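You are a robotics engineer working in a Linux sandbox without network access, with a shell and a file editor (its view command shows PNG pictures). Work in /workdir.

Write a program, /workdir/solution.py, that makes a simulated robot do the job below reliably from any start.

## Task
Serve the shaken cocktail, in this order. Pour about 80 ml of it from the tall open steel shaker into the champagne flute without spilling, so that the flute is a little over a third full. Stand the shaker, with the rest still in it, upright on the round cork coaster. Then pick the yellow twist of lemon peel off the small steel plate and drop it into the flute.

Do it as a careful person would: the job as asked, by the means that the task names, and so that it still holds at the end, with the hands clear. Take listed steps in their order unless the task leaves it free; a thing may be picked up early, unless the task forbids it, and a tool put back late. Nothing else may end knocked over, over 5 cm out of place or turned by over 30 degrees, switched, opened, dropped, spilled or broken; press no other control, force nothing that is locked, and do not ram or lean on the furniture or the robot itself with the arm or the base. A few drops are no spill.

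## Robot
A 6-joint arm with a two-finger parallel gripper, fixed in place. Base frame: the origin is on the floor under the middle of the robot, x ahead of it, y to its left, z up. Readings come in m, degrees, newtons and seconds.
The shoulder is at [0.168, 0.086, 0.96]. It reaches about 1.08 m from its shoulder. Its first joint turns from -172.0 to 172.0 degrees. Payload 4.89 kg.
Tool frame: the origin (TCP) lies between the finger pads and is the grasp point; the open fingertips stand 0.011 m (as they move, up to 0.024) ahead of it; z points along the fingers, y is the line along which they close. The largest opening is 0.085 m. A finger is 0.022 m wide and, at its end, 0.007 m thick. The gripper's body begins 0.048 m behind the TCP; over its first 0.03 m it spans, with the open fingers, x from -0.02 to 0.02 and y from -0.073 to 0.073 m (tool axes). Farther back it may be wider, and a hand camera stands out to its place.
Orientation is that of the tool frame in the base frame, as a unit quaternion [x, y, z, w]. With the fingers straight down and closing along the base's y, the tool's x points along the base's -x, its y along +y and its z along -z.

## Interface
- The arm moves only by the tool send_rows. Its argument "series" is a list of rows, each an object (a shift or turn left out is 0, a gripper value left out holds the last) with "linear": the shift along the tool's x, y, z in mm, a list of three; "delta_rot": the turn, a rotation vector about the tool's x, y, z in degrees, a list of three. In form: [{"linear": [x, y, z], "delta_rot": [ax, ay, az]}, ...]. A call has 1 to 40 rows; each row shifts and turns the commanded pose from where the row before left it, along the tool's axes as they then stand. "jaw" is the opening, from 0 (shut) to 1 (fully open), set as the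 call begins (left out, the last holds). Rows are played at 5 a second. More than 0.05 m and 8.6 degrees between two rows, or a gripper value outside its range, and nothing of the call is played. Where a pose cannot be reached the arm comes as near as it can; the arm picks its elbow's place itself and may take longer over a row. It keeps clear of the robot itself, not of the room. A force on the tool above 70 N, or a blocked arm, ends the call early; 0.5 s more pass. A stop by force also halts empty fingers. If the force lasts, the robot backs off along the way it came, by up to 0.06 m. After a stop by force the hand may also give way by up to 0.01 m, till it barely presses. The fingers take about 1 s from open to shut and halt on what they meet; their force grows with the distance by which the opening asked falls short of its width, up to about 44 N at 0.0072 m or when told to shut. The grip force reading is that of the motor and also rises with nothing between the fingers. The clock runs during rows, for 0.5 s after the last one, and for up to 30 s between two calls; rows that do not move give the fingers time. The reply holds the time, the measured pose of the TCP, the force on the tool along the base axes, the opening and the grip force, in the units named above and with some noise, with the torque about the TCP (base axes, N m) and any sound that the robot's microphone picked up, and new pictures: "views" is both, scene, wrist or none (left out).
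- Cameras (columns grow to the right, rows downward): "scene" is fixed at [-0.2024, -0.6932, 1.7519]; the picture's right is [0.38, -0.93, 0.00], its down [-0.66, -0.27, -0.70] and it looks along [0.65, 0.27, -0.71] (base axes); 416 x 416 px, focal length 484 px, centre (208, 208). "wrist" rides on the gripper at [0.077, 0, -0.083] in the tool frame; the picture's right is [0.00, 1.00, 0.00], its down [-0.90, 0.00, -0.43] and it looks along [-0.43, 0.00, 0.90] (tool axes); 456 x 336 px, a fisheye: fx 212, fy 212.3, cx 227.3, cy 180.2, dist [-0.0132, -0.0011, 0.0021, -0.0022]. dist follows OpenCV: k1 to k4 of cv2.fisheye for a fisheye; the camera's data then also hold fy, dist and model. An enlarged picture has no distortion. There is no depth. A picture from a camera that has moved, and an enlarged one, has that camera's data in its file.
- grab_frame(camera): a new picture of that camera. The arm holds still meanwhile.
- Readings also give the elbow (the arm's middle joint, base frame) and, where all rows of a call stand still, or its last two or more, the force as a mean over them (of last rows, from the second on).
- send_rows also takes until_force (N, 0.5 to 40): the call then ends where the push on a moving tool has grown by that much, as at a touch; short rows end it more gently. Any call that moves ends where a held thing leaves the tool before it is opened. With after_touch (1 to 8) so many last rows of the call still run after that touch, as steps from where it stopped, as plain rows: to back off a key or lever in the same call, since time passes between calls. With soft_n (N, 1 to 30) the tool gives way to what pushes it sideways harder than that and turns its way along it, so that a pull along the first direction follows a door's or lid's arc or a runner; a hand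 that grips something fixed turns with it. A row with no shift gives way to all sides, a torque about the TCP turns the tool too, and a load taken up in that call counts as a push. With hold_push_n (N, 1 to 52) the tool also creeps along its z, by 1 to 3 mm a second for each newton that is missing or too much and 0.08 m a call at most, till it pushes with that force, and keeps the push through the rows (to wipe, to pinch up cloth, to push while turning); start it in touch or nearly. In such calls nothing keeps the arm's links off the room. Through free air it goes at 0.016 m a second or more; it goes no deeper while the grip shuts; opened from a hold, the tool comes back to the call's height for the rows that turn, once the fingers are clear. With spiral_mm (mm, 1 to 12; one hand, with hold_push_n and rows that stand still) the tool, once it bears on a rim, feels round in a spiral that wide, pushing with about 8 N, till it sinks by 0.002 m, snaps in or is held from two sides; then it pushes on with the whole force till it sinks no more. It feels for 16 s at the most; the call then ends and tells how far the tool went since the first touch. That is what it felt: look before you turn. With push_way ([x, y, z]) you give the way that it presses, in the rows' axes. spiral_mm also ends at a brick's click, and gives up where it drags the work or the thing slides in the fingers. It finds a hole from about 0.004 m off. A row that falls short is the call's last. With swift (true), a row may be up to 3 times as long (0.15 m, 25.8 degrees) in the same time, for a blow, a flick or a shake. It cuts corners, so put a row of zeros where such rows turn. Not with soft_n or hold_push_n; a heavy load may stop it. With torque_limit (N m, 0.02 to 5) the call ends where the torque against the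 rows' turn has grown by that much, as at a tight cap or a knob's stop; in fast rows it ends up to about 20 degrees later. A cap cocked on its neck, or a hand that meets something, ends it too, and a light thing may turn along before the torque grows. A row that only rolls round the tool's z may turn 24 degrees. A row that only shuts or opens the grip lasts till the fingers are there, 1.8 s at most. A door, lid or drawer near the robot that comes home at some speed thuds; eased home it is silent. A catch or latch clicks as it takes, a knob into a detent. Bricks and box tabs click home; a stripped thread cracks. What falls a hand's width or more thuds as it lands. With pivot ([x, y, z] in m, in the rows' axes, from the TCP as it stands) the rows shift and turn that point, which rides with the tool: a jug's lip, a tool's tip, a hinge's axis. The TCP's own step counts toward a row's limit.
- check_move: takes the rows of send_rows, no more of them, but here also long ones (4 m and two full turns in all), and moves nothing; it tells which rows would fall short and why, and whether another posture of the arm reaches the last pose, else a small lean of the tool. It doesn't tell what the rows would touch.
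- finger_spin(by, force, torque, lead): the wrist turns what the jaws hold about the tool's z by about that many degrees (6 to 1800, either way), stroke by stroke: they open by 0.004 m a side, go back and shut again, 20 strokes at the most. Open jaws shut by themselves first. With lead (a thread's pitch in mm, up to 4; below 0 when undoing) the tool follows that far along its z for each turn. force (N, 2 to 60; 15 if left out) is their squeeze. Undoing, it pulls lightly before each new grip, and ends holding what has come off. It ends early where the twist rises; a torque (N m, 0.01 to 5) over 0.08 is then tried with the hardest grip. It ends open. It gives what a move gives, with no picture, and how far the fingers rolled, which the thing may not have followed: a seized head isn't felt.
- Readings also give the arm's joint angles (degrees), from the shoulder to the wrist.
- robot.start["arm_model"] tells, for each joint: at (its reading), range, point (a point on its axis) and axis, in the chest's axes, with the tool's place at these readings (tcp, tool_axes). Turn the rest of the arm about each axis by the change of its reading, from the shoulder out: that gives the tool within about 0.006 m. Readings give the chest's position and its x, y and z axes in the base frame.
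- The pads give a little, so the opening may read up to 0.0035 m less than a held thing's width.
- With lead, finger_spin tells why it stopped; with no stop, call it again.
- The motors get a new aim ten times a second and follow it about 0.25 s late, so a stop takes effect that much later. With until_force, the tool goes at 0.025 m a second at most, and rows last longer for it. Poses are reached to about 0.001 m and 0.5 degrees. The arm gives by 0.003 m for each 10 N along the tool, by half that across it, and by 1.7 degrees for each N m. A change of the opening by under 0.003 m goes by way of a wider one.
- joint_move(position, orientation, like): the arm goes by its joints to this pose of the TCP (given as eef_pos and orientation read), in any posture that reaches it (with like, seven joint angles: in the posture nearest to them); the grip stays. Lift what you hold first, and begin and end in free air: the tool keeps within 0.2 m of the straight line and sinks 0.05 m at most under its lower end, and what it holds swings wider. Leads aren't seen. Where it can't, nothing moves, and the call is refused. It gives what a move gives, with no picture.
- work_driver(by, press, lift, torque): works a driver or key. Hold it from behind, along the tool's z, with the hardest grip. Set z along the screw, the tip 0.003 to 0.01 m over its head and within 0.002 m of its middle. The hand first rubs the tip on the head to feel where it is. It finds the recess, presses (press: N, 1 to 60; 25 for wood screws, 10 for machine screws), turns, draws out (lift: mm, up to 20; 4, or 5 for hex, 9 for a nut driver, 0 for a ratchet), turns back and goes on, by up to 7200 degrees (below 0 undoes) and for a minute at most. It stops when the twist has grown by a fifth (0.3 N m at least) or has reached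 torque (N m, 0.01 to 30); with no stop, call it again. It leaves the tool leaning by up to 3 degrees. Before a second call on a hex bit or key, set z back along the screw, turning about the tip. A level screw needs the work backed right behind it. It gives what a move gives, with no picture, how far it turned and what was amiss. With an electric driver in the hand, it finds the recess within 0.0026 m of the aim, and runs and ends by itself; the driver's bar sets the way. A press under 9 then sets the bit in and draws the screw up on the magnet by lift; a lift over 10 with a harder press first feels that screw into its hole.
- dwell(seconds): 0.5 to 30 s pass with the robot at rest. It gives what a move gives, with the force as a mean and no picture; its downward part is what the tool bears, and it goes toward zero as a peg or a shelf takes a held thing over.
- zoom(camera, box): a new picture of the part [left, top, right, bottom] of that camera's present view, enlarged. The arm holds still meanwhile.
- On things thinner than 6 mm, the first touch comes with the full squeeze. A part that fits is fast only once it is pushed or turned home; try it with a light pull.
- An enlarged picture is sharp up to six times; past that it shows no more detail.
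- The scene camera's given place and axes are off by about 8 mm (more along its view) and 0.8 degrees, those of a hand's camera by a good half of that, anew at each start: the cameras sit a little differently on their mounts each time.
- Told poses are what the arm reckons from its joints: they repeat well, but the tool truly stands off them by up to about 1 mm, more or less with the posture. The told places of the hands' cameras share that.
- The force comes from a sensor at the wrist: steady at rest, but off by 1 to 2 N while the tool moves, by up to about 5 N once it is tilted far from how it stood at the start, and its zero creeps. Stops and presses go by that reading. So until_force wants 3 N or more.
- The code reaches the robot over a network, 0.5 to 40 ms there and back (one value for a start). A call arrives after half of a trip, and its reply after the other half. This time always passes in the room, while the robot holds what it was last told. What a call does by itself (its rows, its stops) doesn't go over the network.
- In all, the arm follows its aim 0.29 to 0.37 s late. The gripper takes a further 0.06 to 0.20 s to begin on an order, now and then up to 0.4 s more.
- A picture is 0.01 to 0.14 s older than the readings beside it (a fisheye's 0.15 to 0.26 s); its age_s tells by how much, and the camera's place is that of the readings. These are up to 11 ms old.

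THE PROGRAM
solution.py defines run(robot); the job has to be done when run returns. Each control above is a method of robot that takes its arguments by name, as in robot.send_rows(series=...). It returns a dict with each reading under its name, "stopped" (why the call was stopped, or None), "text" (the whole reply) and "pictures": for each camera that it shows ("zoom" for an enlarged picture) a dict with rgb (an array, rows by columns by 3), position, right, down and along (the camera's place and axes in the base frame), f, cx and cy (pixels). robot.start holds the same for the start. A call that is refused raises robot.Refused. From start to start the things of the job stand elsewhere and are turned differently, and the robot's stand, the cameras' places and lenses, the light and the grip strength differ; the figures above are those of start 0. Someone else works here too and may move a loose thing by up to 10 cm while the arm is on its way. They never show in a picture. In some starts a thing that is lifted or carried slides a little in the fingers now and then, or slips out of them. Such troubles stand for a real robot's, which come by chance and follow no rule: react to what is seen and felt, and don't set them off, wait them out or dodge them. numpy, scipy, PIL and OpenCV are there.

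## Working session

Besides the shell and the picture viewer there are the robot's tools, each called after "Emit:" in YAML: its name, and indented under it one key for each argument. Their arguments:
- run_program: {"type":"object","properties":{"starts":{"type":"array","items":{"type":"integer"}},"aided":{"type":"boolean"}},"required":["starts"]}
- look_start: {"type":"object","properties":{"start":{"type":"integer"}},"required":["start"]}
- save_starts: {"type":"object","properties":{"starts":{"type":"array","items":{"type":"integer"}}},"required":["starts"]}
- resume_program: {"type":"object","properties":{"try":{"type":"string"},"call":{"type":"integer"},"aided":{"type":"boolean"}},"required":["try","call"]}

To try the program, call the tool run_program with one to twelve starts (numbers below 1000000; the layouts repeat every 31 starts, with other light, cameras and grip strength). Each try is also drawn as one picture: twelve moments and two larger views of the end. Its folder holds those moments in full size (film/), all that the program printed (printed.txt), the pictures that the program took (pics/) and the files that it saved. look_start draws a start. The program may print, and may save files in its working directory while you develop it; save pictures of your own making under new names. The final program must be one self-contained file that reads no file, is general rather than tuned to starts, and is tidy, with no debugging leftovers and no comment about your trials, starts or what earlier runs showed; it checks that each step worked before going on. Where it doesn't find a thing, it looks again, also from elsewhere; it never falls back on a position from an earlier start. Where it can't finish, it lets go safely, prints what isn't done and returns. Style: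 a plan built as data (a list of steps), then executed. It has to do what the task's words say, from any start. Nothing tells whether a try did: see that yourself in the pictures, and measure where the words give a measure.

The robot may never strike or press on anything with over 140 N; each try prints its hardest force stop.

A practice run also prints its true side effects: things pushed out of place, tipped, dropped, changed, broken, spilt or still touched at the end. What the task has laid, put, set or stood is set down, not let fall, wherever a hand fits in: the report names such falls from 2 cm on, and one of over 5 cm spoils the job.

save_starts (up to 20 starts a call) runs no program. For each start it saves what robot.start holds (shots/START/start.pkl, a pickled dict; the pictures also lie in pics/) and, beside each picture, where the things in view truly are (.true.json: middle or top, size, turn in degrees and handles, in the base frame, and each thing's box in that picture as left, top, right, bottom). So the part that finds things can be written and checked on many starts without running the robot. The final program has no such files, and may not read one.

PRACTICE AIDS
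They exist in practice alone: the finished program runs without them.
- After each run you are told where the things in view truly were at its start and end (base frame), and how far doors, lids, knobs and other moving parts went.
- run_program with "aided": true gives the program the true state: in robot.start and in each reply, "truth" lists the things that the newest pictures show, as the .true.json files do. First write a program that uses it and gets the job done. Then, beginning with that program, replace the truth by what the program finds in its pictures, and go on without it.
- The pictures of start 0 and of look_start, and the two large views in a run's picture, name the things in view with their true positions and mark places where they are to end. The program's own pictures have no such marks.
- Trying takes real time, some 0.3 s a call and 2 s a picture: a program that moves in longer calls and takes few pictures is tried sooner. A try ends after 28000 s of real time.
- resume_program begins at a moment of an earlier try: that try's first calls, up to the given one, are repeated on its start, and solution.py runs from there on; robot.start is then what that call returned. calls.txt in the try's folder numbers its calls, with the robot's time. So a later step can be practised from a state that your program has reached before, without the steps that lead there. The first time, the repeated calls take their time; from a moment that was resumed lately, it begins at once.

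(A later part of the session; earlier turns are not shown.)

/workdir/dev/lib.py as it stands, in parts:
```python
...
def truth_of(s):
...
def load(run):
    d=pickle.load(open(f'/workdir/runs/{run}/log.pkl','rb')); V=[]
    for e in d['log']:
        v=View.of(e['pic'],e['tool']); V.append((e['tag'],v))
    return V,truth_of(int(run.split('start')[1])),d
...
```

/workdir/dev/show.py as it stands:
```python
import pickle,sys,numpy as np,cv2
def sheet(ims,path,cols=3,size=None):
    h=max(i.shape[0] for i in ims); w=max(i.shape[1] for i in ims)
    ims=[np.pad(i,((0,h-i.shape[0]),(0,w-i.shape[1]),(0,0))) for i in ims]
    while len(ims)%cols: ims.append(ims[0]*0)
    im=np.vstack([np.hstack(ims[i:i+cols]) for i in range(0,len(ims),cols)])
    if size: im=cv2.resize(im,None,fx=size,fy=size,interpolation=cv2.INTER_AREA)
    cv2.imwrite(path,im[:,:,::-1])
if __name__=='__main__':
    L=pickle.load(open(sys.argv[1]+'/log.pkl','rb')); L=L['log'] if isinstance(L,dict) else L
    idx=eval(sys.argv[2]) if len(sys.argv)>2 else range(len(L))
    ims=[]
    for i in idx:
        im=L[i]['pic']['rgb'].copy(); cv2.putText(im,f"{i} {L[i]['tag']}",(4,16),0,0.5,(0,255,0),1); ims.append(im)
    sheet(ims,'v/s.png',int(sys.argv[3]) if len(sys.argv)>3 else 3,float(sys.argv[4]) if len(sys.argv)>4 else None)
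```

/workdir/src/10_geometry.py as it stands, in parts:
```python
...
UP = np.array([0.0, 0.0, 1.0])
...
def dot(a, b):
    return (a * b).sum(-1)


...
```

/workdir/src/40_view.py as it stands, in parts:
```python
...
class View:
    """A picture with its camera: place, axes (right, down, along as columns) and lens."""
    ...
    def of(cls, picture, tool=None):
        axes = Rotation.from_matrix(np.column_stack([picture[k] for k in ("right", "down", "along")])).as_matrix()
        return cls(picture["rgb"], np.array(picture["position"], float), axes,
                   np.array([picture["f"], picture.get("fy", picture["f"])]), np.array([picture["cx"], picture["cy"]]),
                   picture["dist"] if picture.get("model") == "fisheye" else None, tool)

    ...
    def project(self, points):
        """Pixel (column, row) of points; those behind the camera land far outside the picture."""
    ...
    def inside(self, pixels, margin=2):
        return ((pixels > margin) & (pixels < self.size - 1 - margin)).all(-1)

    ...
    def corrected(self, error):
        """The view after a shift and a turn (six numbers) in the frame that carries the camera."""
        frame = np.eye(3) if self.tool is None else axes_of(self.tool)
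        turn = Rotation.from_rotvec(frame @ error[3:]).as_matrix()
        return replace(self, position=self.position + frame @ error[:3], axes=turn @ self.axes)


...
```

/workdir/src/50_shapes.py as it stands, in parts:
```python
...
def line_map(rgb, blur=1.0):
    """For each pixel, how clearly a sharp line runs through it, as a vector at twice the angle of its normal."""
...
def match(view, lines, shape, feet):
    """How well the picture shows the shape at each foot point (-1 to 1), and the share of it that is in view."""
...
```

View /workdir/v/s.png

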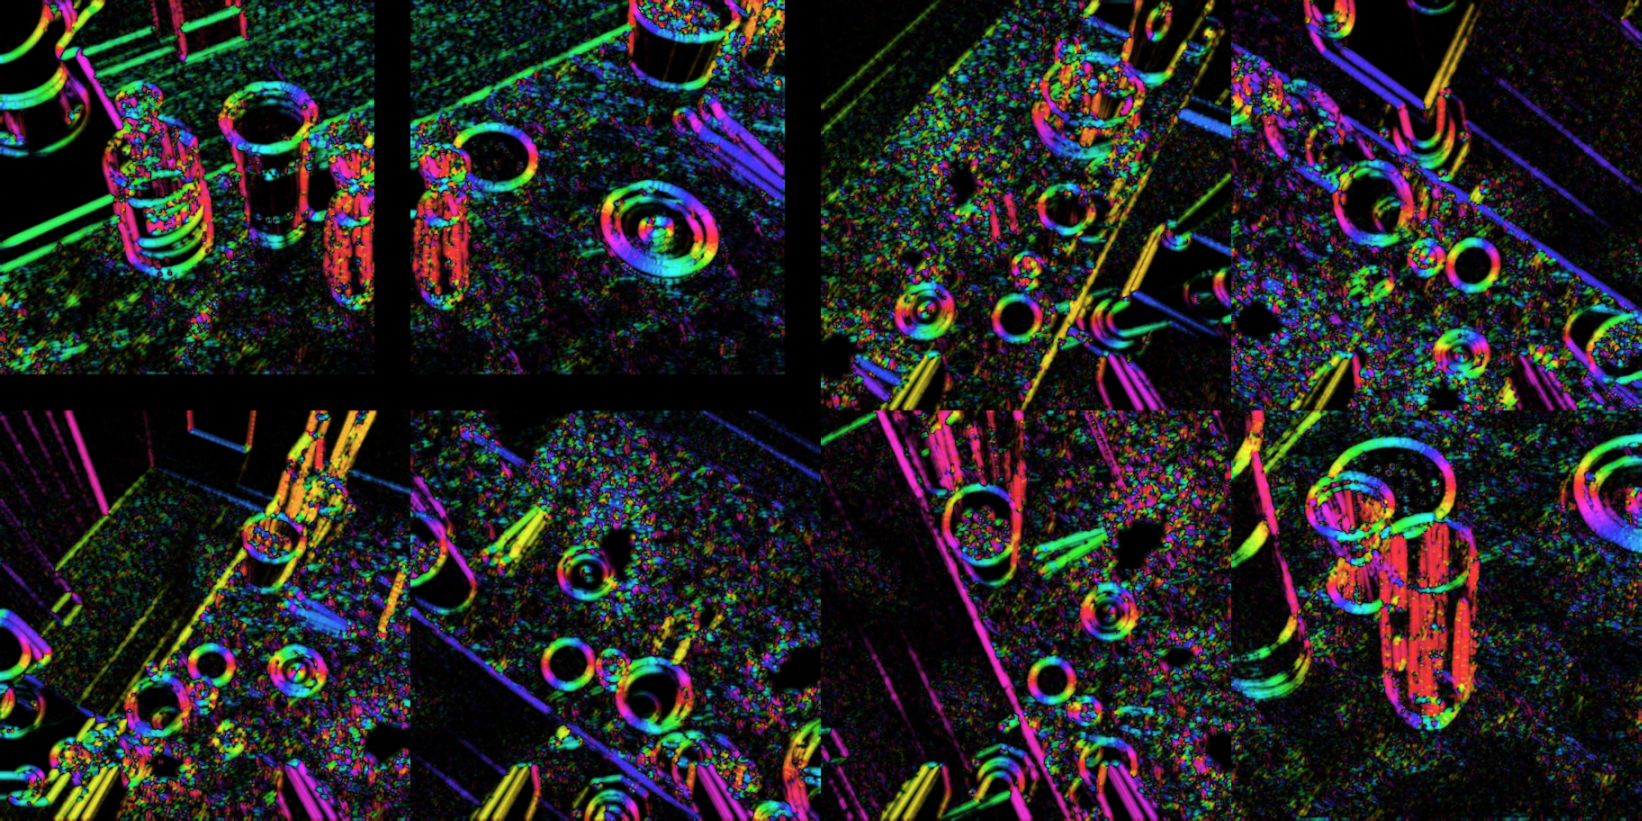

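```bash
cd /workdir && cat > dev/p2.py <<'E'
exec(open('/workdir/dev/lib.py').read())
def peaks(S,G,n=3,sep=0.03):
    out=[];S=S.copy()
    for _ in range(n):
        i=S.argmax(); out.append((G[i,:2],S[i])); S[np.linalg.norm(G[:,:2]-G[i,:2],axis=1)<sep]=-9
    return out
def grid(v,step=0.005):
    a=np.arange(-1.0,1.0,step); G=np.stack(np.meshgrid(a+0.06,a),-1).reshape(-1,2); G=np.c_[G,np.full(len(G),0.92)]
    d=np.hypot(G[:,0]-0.06,G[:,1]); G=G[(d>0.25)&(d<1.0)]
    return G[v.inside(v.project(G))|v.inside(v.project(G+0.1*UP))]
def smap(v,L,sh,G): return np.concatenate([match(v,L,sh,G[i:i+4000])[0] for i in range(0,len(G),4000)])
if __name__=='__main__':
  for s in eval(sys.argv[1]):
    st=pickle.load(open(f'/workdir/shots/{s}/start.pkl','rb')); v=View.of(st['pictures']['scene']); T=truth_of(s); L=line_map(v.rgb); G=grid(v,0.006); t=time.time()
    print(f'{s:2d}',len(G),end=' ')
    for sh in [SHAKER,FLUTE,COASTER,PLATE,BOTTLE,JIGGER]:
        S=smap(v,L,sh,G); near=np.linalg.norm(G[:,:2]-T[sh.name],axis=1)<0.04
        a=S[near].max() if near.any() else 0; b=S[~near].max()
        print(f'{sh.name} {a:.2f}/{b:.2f}{"*" if b>a else " "}',end=' ')
    print(round(time.time()-t))
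E
export OMP_NUM_THREADS=1; (python3 dev/p2.py "range(0,16)" > /tmp/a.txt & python3 dev/p2.py "range(16,31)" > /tmp/b.txt; wait); cat /tmp/a.txt /tmp/b.txt
```

```text
 0 25346 shaker 0.61/0.40  flute 0.34/0.33  coaster 0.91/0.68  plate 0.67/0.67* bottle 0.42/0.32  jigger 0.41/0.28  2
 1 20987 shaker 0.44/0.39  flute 0.41/0.39  coaster 0.65/0.43  plate 0.44/0.33  bottle 0.52/0.25  jigger 0.43/0.23  2
 2 37036 shaker 0.63/0.39  flute 0.35/0.36* coaster 0.74/0.72  plate 0.80/0.59  bottle 0.50/0.27  jigger 0.43/0.28  3
 3 27890 shaker 0.60/0.41  flute 0.41/0.42* coaster 0.88/0.73  plate 0.78/0.66  bottle 0.35/0.26  jigger 0.38/0.37  3
 4 42032 shaker 0.48/0.43  flute 0.47/0.42  coaster 0.85/0.69  plate 0.75/0.51  bottle 0.36/0.28  jigger 0.25/0.35* 4
 5 35780 shaker 0.56/0.37  flute 0.16/0.38* coaster 0.88/0.65  plate 0.72/0.65  bottle 0.43/0.23  jigger 0.38/0.33  3
 6 42842 shaker 0.41/0.37  flute 0.43/0.36  coaster 0.36/0.68* plate 0.74/0.54  bottle 0.27/0.34* jigger 0.31/0.35* 4
 7 31893 shaker 0.53/0.39  flute 0.41/0.42* coaster 0.90/0.75  plate 0.75/0.62  bottle 0.43/0.29  jigger 0.30/0.52* 3
 8 29959 shaker 0.57/0.36  flute 0.36/0.40* coaster 0.89/0.69  plate 0.78/0.63  bottle 0.46/0.35  jigger 0.42/0.32  3
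 9 36214 shaker 0.60/0.38  flute 0.33/0.31  coaster 0.91/0.69  plate 0.75/0.74  bottle 0.34/0.23  jigger 0.34/0.39* 3
10 23443 shaker 0.52/0.44  flute 0.21/0.39* coaster 0.37/0.72* plate 0.77/0.51  bottle 0.22/0.31* jigger 0.46/0.49* 2
11 43417 shaker 0.48/0.36  flute 0.28/0.37* coaster 0.53/0.70* plate 0.76/0.50  bottle 0.38/0.31  jigger 0.25/0.25  4
12 43291 shaker 0.54/0.36  flute 0.26/0.36* coaster 0.87/0.70  plate 0.73/0.64  bottle 0.44/0.33  jigger 0.45/0.35  4
13 32763 shaker 0.56/0.38  flute 0.12/0.41* coaster 0.87/0.73  plate 0.68/0.59  bottle 0.37/0.31  jigger 0.35/0.46* 3
14 48460 shaker 0.60/0.41  flute 0.26/0.38* coaster 0.90/0.65  plate 0.60/0.67* bottle 0.44/0.33  jigger 0.31/0.34* 4
15 20689 shaker 0.40/0.37  flute 0.19/0.34* coaster 0.86/0.73  plate 0.72/0.47  bottle 0.33/0.30  jigger 0.36/0.31  2
16 35950 shaker 0.42/0.45* flute 0.17/0.32* coaster 0.80/0.68  plate 0.75/0.54  bottle 0.36/0.26  jigger 0.40/0.35  3
17 33544 shaker 0.41/0.38  flute 0.46/0.36  coaster 0.86/0.68  plate 0.75/0.56  bottle 0.31/0.32* jigger 0.27/0.27* 3
18 27617 shaker 0.62/0.36  flute 0.45/0.35  coaster 0.86/0.66  plate 0.75/0.55  bottle 0.47/0.25  jigger 0.49/0.33  3
19 35952 shaker 0.58/0.35  flute 0.41/0.32  coaster 0.88/0.68  plate 0.73/0.62  bottle 0.43/0.41  jigger 0.16/0.26* 3
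20 21333 shaker 0.46/0.33  flute 0.27/0.36* coaster 0.89/0.69  plate 0.70/0.48  bottle 0.26/0.24  jigger 0.32/0.39* 2
21 29397 shaker 0.55/0.45  flute 0.48/0.34  coaster 0.89/0.79  plate 0.72/0.67  bottle 0.44/0.28  jigger 0.39/0.36  3
22 28223 shaker 0.34/0.35* flute 0.07/0.33* coaster 0.85/0.73  plate 0.73/0.49  bottle 0.32/0.31  jigger 0.30/0.29  3
23 35634 shaker 0.48/0.40  flute 0.44/0.35  coaster 0.59/0.71* plate 0.76/0.59  bottle 0.20/0.32* jigger 0.33/0.43* 3
24 30480 shaker 0.58/0.39  flute 0.36/0.33  coaster 0.79/0.72  plate 0.78/0.56  bottle 0.38/0.33  jigger 0.23/0.36* 3
25 23084 shaker 0.58/0.45  flute 0.21/0.45* coaster 0.89/0.68  plate 0.74/0.60  bottle 0.39/0.30  jigger 0.41/0.31  2
26 47154 shaker 0.55/0.38  flute 0.27/0.41* coaster 0.79/0.74  plate 0.74/0.66  bottle 0.38/0.32  jigger 0.33/0.42* 3
27 29328 shaker 0.52/0.45  flute 0.30/0.36* coaster 0.91/0.71  plate 0.81/0.67  bottle 0.52/0.30  jigger 0.36/0.49* 2
28 48577 shaker 0.64/0.42  flute 0.24/0.39* coaster 0.52/0.74* plate 0.77/0.56  bottle 0.44/0.34  jigger 0.37/0.41* 4
29 28105 shaker 0.56/0.39  flute 0.45/0.33  coaster 0.89/0.75  plate 0.79/0.59  bottle 0.38/0.46* jigger 0.35/0.37* 3
30 35075 shaker 0.56/0.40  flute 0.24/0.30* coaster 0.91/0.66  plate 0.72/0.65  bottle 0.35/0.25  jigger 0.38/0.39* 3
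```

```bash
cd /workdir && cat dev/e3.py dev/world.py; python3 - <<'E'
import pickle
L=pickle.load(open('runs/008_start20/log.pkl','rb')); print([(i,e['tag']) for i,e in enumerate(L)])
E
```

```text
def run(robot):
    global PITCH
    a=Arm(robot); PITCH=35
    T={t['name']:t for t in robot.start['truth']}; obs=world(T['lemon twist'])
    S,F=np.array(T['cocktail shaker']['centre']),np.array(T['champagne flute']['centre'])
    def rep(tag):
        o=a.last; print(tag,o['opening'],o.get('mean force'),o['clock'],[l for l in o['text'].split('\n') if 'sound' in l or 'hear' in l],end=' ')
    h0=40; R=tool_frame(h0,PITCH); g=np.append(S[:2],0.92+HG); z=R[:,2]; hd=unit(z*[1,1,0])
    jgo(a,ik(g-0.06*hd+0.14*UP,R,1))
    a.go(g-0.06*hd,R); a.jaw(1,2)
    a.grab('wrist')
    a.go(g-SHORT*z,R,v=0.01); a.jaw(1,2)
    a.grab('wrist')
    a.last=robot.dwell(seconds=3); rep('empty')
    a.jaw(0,8); rep('shut')
    a.go(a.p+0.08*UP,v=0.01); a.jaw(0,3)
    a.last=robot.dwell(seconds=3); rep('full')
    a.grab('wrist'); zoom_at(a,'scene',g+0.08*UP,60,'held'); print(a.truth['cocktail shaker'])
    h,side=0,1
    p,R=pour_pose(F,h,side,0,90); a.go(p,R,v=0.02,w=4)
    a.last=robot.dwell(seconds=5); rep('upright'); print()
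    th=0; PITCH=38
    for t2 in [55,70,73,75,76,77,78,79,80,81,82,83,84]:
        n=int(max(5,(t2-th)/2.5)); a.follow([pour_pose(F,h,side,t,90) for t in np.linspace(th,t2,n+1)[1:]]); th=t2
        a.last=robot.dwell(seconds=2); rep(f'tilt{th}')
        a.grab('wrist',f't{th}'); zoom_at(a,'scene',F+0.02*UP,50,f's{th}')
        t=a.truth['cocktail shaker']; print(t['centre'],t['tilt'],np.round(a.p+SHORT*a.R[:,2]-0.022*(a.R@np.array([np.cos(np.radians(PITCH)),0,-np.sin(np.radians(PITCH))])),3))
    a.follow([pour_pose(F,h,side,t,90) for t in np.linspace(th,0,30)[1:]])
    a.last=robot.dwell(seconds=5); rep('upright'); a.grab('wrist'); zoom_at(a,'scene',F,45,'end')
    a.save()
def world(tw):
    Rz=Rot.from_euler('z',tw['yaw'],degrees=True).as_matrix()[:2,:2]
    f=lambda x,y: np.array(tw['centre'][:2])+Rz@(np.array([x,y])-[0.568,-0.659])
    return [(f(.174,-.428),.046,.17),(f(.174,-.428),.02,.232),(f(.381,-.495),.026,.076),(f(-.06,-.428),.046,.09),(f(-.162,-.598),.154,.125),(f(.79,-.44),.07,.12),(f(.95,-.42),.06,.32),(f(.57,-.66),.062,.012)]
def clear(P,r,obs):
    d=(P[...,2]-0.92-r)[...,12:].min(-1)+0.02
    for c,rad,h in obs:
        a=np.maximum(np.linalg.norm(P[...,:2]-c,axis=-1)-rad,0); b=np.maximum(P[...,2]-0.92-h,0)
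        d=np.minimum(d,(np.hypot(a,b)-r).min(-1))
    return d
def okq(q): return ((q>LIM[:,0]+4)&(q<LIM[:,1]-4)).all(-1)&(q[...,2]>15)&(abs(q[...,4])>15)&(abs(q[...,4])<145)
PITCH,HG,SHORT=25,0.11,0.007
def pour_pose(F,h,side,th,beta=0,inset=0.008,lift=0.012):
    R0=tool_frame(h,PITCH); a=np.radians(h+side*(90-beta)); d=np.array([np.cos(a),np.sin(a),0])
    M=Rot.from_rotvec(np.cross(UP,d)*np.radians(th)).as_matrix()
    k=np.clip(1-th/55,0,1)
    lip=np.append(F[:2],1.063+lift+0.07*k)-d*(inset+0.05*k)
    g=lip-M@(0.046*d+(0.176-HG)*UP); R=M@R0
    return g-SHORT*R[:,2],R
def best_pour(F,obs,beta=0):
    out=[]
    for h in range(-180,180,5):
        for side in (1,-1):
            ps=[pour_pose(F,h,side,t,beta) for t in range(0,91,10)]
            p=np.array([x[0] for x in ps]); R=np.array([x[1] for x in ps]); q=ik(p,R,1)
            if not okq(q).all() or np.abs(np.diff(q,axis=0)).max()>30: continue
            P,r=balls(q); d=clear(P,r,obs).min()
            ax=R@np.array([np.cos(np.radians(PITCH)),0,-np.sin(np.radians(PITCH))])
            Ps=(p+SHORT*R[...,2])[:,None]+ax[:,None]*np.array([-0.085]*13+[-0.05,0,0.04])[:,None]
            d=min(d,clear(Ps,np.array([.04]*16),obs).min())
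            out.append((round(d,3),h,side))
    return sorted(out)[::-1]
[(0, 'wrist'), (1, 'wrist'), (2, 'wrist'), (3, 'held'), (4, 't55'), (5, 's55'), (6, 't70'), (7, 's70'), (8, 't73'), (9, 's73'), (10, 't75'), (11, 's75'), (12, 't76'), (13, 's76'), (14, 't77'), (15, 's77'), (16, 't78'), (17, 's78'), (18, 't79'), (19, 's79'), (20, 't80'), (21, 's80'), (22, 't81'), (23, 's81'), (24, 't82'), (25, 's82'), (26, 't83'), (27, 's83'), (28, 't84'), (29, 's84'), (30, 'wrist'), (31, 'end')]
```

```bash
cd /workdir && python3 dev/show.py runs/008_start20 "[0,2,4,6,16,20,24,28,30,21,29,31]" 4 0.9
```

```text
(no output)
```

View /workdir/v/s.png

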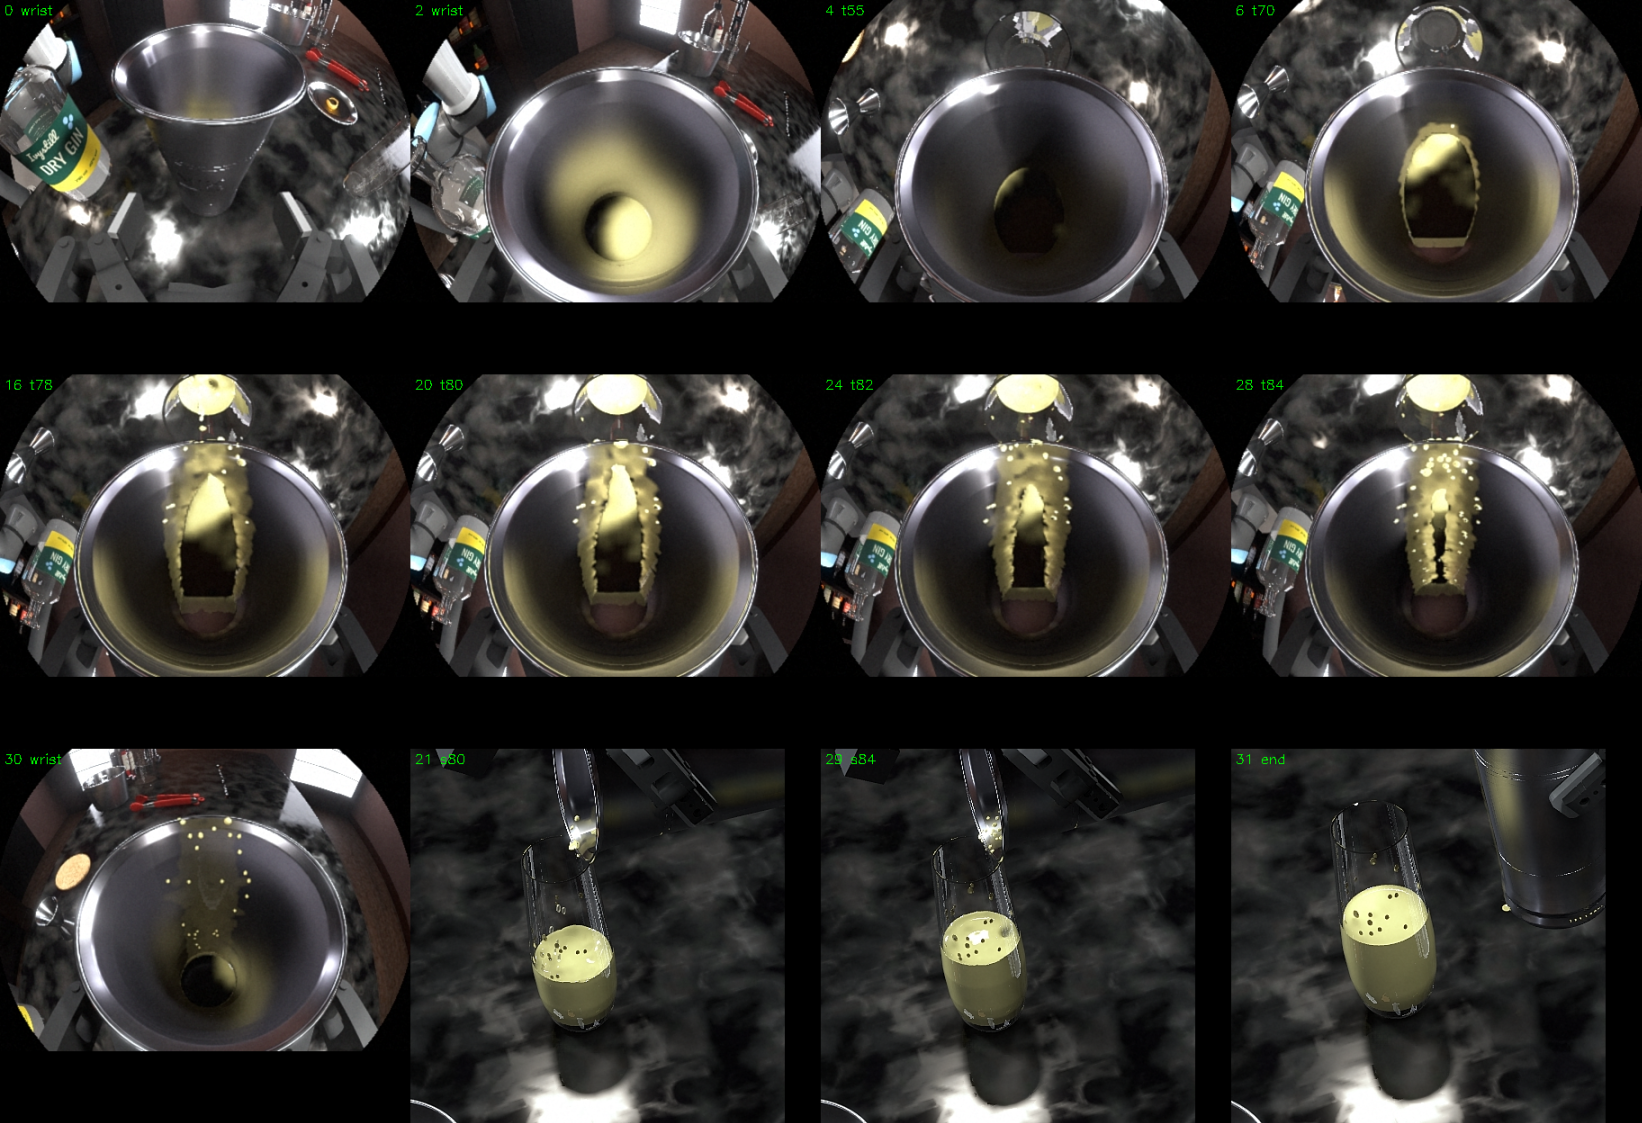

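```bash
cd /workdir && cat > dev/p3.py <<'E'
exec(open('/workdir/dev/lib.py').read())
def line_map2(rgb,wide=3.0,blur=0.8,grain=3.0):
    tone = np.sqrt(rgb.astype(np.float32) + 4)
    tone = cv2.GaussianBlur(tone, (0, 0), 0.7) - cv2.GaussianBlur(tone, (0, 0), 3.0)
    across, down = cv2.Sobel(tone, cv2.CV_32F, 1, 0), cv2.Sobel(tone, cv2.CV_32F, 0, 1)
    xx,yy,xy=dot(across, across),dot(down, down),dot(across, down)
    m = cv2.GaussianBlur(np.dstack([xx-yy,2*xy,xx+yy]), (0, 0), blur)
    e=cv2.GaussianBlur(m[...,2],(0,0),wide)
    return m[..., :2] / (0.5*m[...,2:]+e[...,None] + grain * np.median(m[..., 2]) + 1e-6)
def sq(n): a=np.arange(-n,n+1); return np.stack(np.meshgrid(a,a,[0]),-1).reshape(-1,3).astype(float)
def fit(v,L,sh,p,reach):
    for n,st in [(int(reach/0.002),0.002),(4,0.0005),(4,0.0001)]:
        G=p+sq(n)*st; S,sh_=match(v,L,sh,G); i=S.argmax(); p=G[i]
    return p,S[i],sh_[i]
def calib(obs,V,P0,names):
    def unpack(x): return x[:6],x[6:12],x[12],x[13:].reshape(-1,2)
    sig=np.r_[[0.004]*3,[0.007]*3,[0.008]*3,[0.014]*3,0.01]
    def res(x):
        w,s,dz,P=unpack(x); r=[]
        C=[v.corrected(s if v.tool is None else w) for _,v in V]
        for i,sh,p in obs:
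            h=sh.rims[0][1]/1000*UP; v=V[i][1]; u=v.project(p+h)
            r.append((C[i].project(np.append(P[names.index(sh.name)],0.92+dz)+h)-u)*np.linalg.norm(p+h-v.position)/v.focal)
        return np.r_[np.ravel(r)/0.0005,x[:13]/sig]
    o=optimize.least_squares(res,np.r_[np.zeros(13),np.ravel(P0)],loss='soft_l1',x_scale=0.001)
    cov=np.linalg.inv(o.jac.T@o.jac)
    return unpack(o.x),o.fun[:-13].reshape(-1,2)*0.5,np.sqrt(np.diag(cov))
if __name__=='__main__':
  for run in ['012_start1','012_start2','012_start7','012_start10','012_start14','012_start15','012_start22']:
    V,T,d=load(run); shapes=[SHAKER,COASTER,PLATE]; names=[s.name for s in shapes]
    for lm in [line_map,line_map2]:
        obs=[]
        for i,(tag,v) in enumerate(V):
            L=lm(v.rgb)
            for sh in shapes:
                p=np.append(T[sh.name],0.92)
                if match(v,L,sh,p[None])[1][0]<0.9: continue
                p,s,_=fit(v,L,sh,p,0.03 if tag=='scene' else 0.016)
                if s>0.35: obs.append((i,sh,p))
        (w,s,dz,P),r,sd=calib(obs,V,[T[n] for n in names],names)
        print(run[4:],len(obs),'rms %.2f med %.2f'%(np.sqrt((r**2).mean()),np.median(abs(r))),'w',(w[:3]*1e3).round(1),np.degrees(w[3:]).round(2),'dz %.1f'%(dz*1e3),'err',((P-[T[n] for n in names])*1e3).round(1).ravel())
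  print('sd',(sd[:3]*1e3).round(1),np.degrees(sd[3:6]).round(2),(sd[12:]*1e3).round(1))
E
python3 dev/p3.py
```

```text
start1 15 rms 0.91 med 0.29 w [ 3.2  5.4 -6.6] [ 0.49 -0.13 -0.13] dz -0.0 err [ 1.8 -1.  -2.2 -0.2 -1.4  1.5]
start1 14 rms 0.46 med 0.14 w [ 1.1  2.5 -8.4] [ 0.17  0.16 -0.09] dz -0.5 err [ 0.3  1.2 -1.2 -0.4 -0.8  0.4]
start2 20 rms 1.43 med 0.36 w [1.5 5.  3.1] [-0.06  0.02  0.25] dz 1.8 err [-2.  -2.  -2.4 -0.8 -2.7  0.1]
start2 20 rms 1.39 med 0.29 w [3.5 3.3 2.7] [-0.36 -0.2   0.32] dz 1.1 err [-1.7 -1.1 -2.7 -0.9 -3.8 -0.7]
start7 15 rms 0.91 med 0.33 w [-0.7  0.6  8. ] [-0.26 -0.56  0.15] dz 1.8 err [-0.8  0.2  0.7  0.6  0.7 -0.4]
start7 15 rms 2.10 med 0.40 w [-1.7 -1.1  7.8] [-0.32 -0.5  -0.23] dz -0.7 err [ 1.3 -1.5  0.6  1.   1.2  3. ]
start10 19 rms 0.80 med 0.30 w [ 1.8 -2.   4.5] [-0.3   0.13  0.08] dz -2.7 err [ 0.5 -1.7  0.1 -1.2  0.6 -0.5]
start10 19 rms 0.58 med 0.21 w [ 2.2 -1.4  5. ] [-0.21  0.1   0.03] dz -1.8 err [ 0.8 -0.8 -0.3 -0.4  0.5  0.6]
start14 18 rms 1.15 med 0.37 w [-1.2  1.2 -7. ] [-0.38 -0.29 -0.35] dz -0.5 err [0.6 0.6 1.  2.3 1.8 2.6]
start14 18 rms 0.96 med 0.33 w [-0.4  1.5 -7. ] [-0.31 -0.36 -0.47] dz 0.3 err [0.9 0.7 0.8 2.6 2.3 3.1]
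start15 21 rms 1.56 med 0.37 w [-2.5  0.2  1.8] [0.1  0.22 0.26] dz 1.3 err [ 0.6  0.8 -0.  -1.5 -0.8 -1.1]
start15 20 rms 1.82 med 0.65 w [-1.9  0.2  3.9] [0.13 0.12 0.23] dz 1.2 err [ 2.4  1.4 -0.3 -1.1 -1.3  0. ]
start22 17 rms 0.69 med 0.20 w [1.  5.8 3. ] [ 0.01 -0.32 -0.18] dz -1.3 err [ 0.7 -0.4 -0.9 -0.5  1.2  0.1]
start22 17 rms 0.36 med 0.11 w [0.3 5.5 2.1] [-0.09 -0.19 -0.06] dz -1.5 err [-0.  -0.1  0.  -0.4  0.6 -0.1]
sd [0.7 0.8 1. ] [0.09 0.08 0.1 ] [0.7 0.5 0.6 0.3 0.3 0.4 0.3]
```

```bash
cd /workdir && cat > dev/p4.py <<'E'
__name__='x'; exec(open('/workdir/dev/p3.py').read())
for run in ['012_start2','012_start14','012_start15']:
    V,T,d=load(run); shapes=[SHAKER,COASTER,PLATE]; names=[s.name for s in shapes]
    obs=[];sc=[]
    for i,(tag,v) in enumerate(V):
        L=line_map2(v.rgb)
        for sh in shapes:
            p=np.append(T[sh.name],0.92)
            if match(v,L,sh,p[None])[1][0]<0.9: continue
            p,s,_=fit(v,L,sh,p,0.03 if tag=='scene' else 0.016)
            if s>0.35: obs.append((i,sh,p)); sc.append(s)
    (w,s,dz,P),r,sd=calib(obs,V,[T[n] for n in names],names)
    print(run,' | '.join(f'{i} {sh.name[0]} {c:.2f} {a[0]:.1f} {a[1]:.1f}' for (i,sh,p),a,c in zip(obs,r,sc)))
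    print([ (e['pic'].get('age_s')) for e in d['log']], [np.round(e['pic']['right'],5).tolist() for e in d['log'][4:6]], d['log'][5]['pic']['position'],d['log'][5]['pic']['cx'],d['log'][5]['pic']['f'])
E
python3 dev/p4.py
```

```text
012_start2 2 s 0.63 0.1 0.0 | 3 c 0.74 0.0 0.0 | 3 p 0.73 -0.1 -0.0 | 4 s 0.44 -0.1 2.6 | 4 c 0.95 1.9 -0.2 | 4 p 0.59 2.3 0.3 | 5 s 0.48 -5.0 -0.3 | 5 c 1.01 -1.6 0.0 | 5 p 0.64 -2.8 0.5 | 6 s 0.53 0.2 -0.5 | 6 c 0.89 0.5 -0.2 | 6 p 0.75 1.2 -0.3 | 7 s 0.53 0.2 -2.5 | 7 c 0.96 -0.7 0.0 | 7 p 0.56 0.2 -0.7 | 8 s 0.42 -0.2 1.1 | 8 c 0.99 -2.0 0.0 | 8 p 0.59 -2.2 -0.1 | 9 c 0.62 0.6 1.6 | 11 p 0.45 1.7 0.1
[0.021, 0.031, 0.017, 0.027, 0.23, 0.244, 0.245, 0.228, 0.229, 0.22, 0.242, 0.247] [[-0.5037, 0.8639, -0.0008], [0.8632, 0.5048, 0.0012]] [ 0.3341 -0.4729  1.3947] 228.6 232.9
012_start14 2 s 0.65 -0.1 0.1 | 3 c 0.98 0.1 -0.0 | 4 s 0.48 2.6 0.6 | 4 c 1.01 -0.1 0.2 | 4 p 0.61 1.0 -0.4 | 5 s 0.51 -0.1 -0.3 | 5 c 1.05 -0.2 0.1 | 5 p 0.65 0.4 0.2 | 6 s 0.48 0.4 0.2 | 6 c 0.98 -1.2 0.0 | 6 p 0.35 -2.6 1.4 | 7 s 0.40 -0.8 0.1 | 7 c 1.00 -0.4 -0.5 | 7 p 0.51 -0.1 -1.2 | 8 s 0.55 2.8 -0.4 | 8 c 1.02 1.8 0.4 | 8 p 0.69 0.1 -0.1 | 11 p 0.41 -0.6 -0.1
[0.092, 0.112, 0.075, 0.105, 0.25, 0.238, 0.229, 0.238, 0.228, 0.25, 0.231, 0.224] [[-0.6468, 0.7627, 0.0002], [0.8605, 0.5096, -0.0045]] [ 0.3554 -0.5002  1.3867] 228.6 232.9
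012_start15 2 c 0.98 -0.1 0.3 | 2 p 0.62 0.2 -0.2 | 3 s 0.54 -0.1 -0.0 | 4 s 0.39 0.3 4.3 | 4 c 0.86 1.1 0.6 | 4 p 0.58 -1.1 -1.9 | 5 s 0.58 -5.4 -2.0 | 5 c 0.83 -0.1 0.2 | 5 p 0.61 -0.6 3.0 | 6 s 0.48 1.2 0.7 | 6 c 0.82 0.5 -0.7 | 6 p 0.62 -1.2 -3.8 | 7 s 0.46 -1.1 -3.8 | 7 c 0.88 0.3 0.2 | 7 p 0.46 2.2 -0.2 | 8 c 0.85 0.1 0.3 | 8 p 0.59 -1.0 -3.3 | 9 c 0.70 0.3 2.5 | 9 p 0.61 -0.3 -0.2 | 11 p 0.46 2.4 1.0
[0.087, 0.084, 0.08, 0.077, 0.194, 0.194, 0.185, 0.21, 0.196, 0.183, 0.186, 0.21] [[-0.5317, 0.8469, -0.0025], [0.9248, 0.3804, -0.0024]] [ 0.2625 -0.4975  1.3871] 228.6 232.9
```

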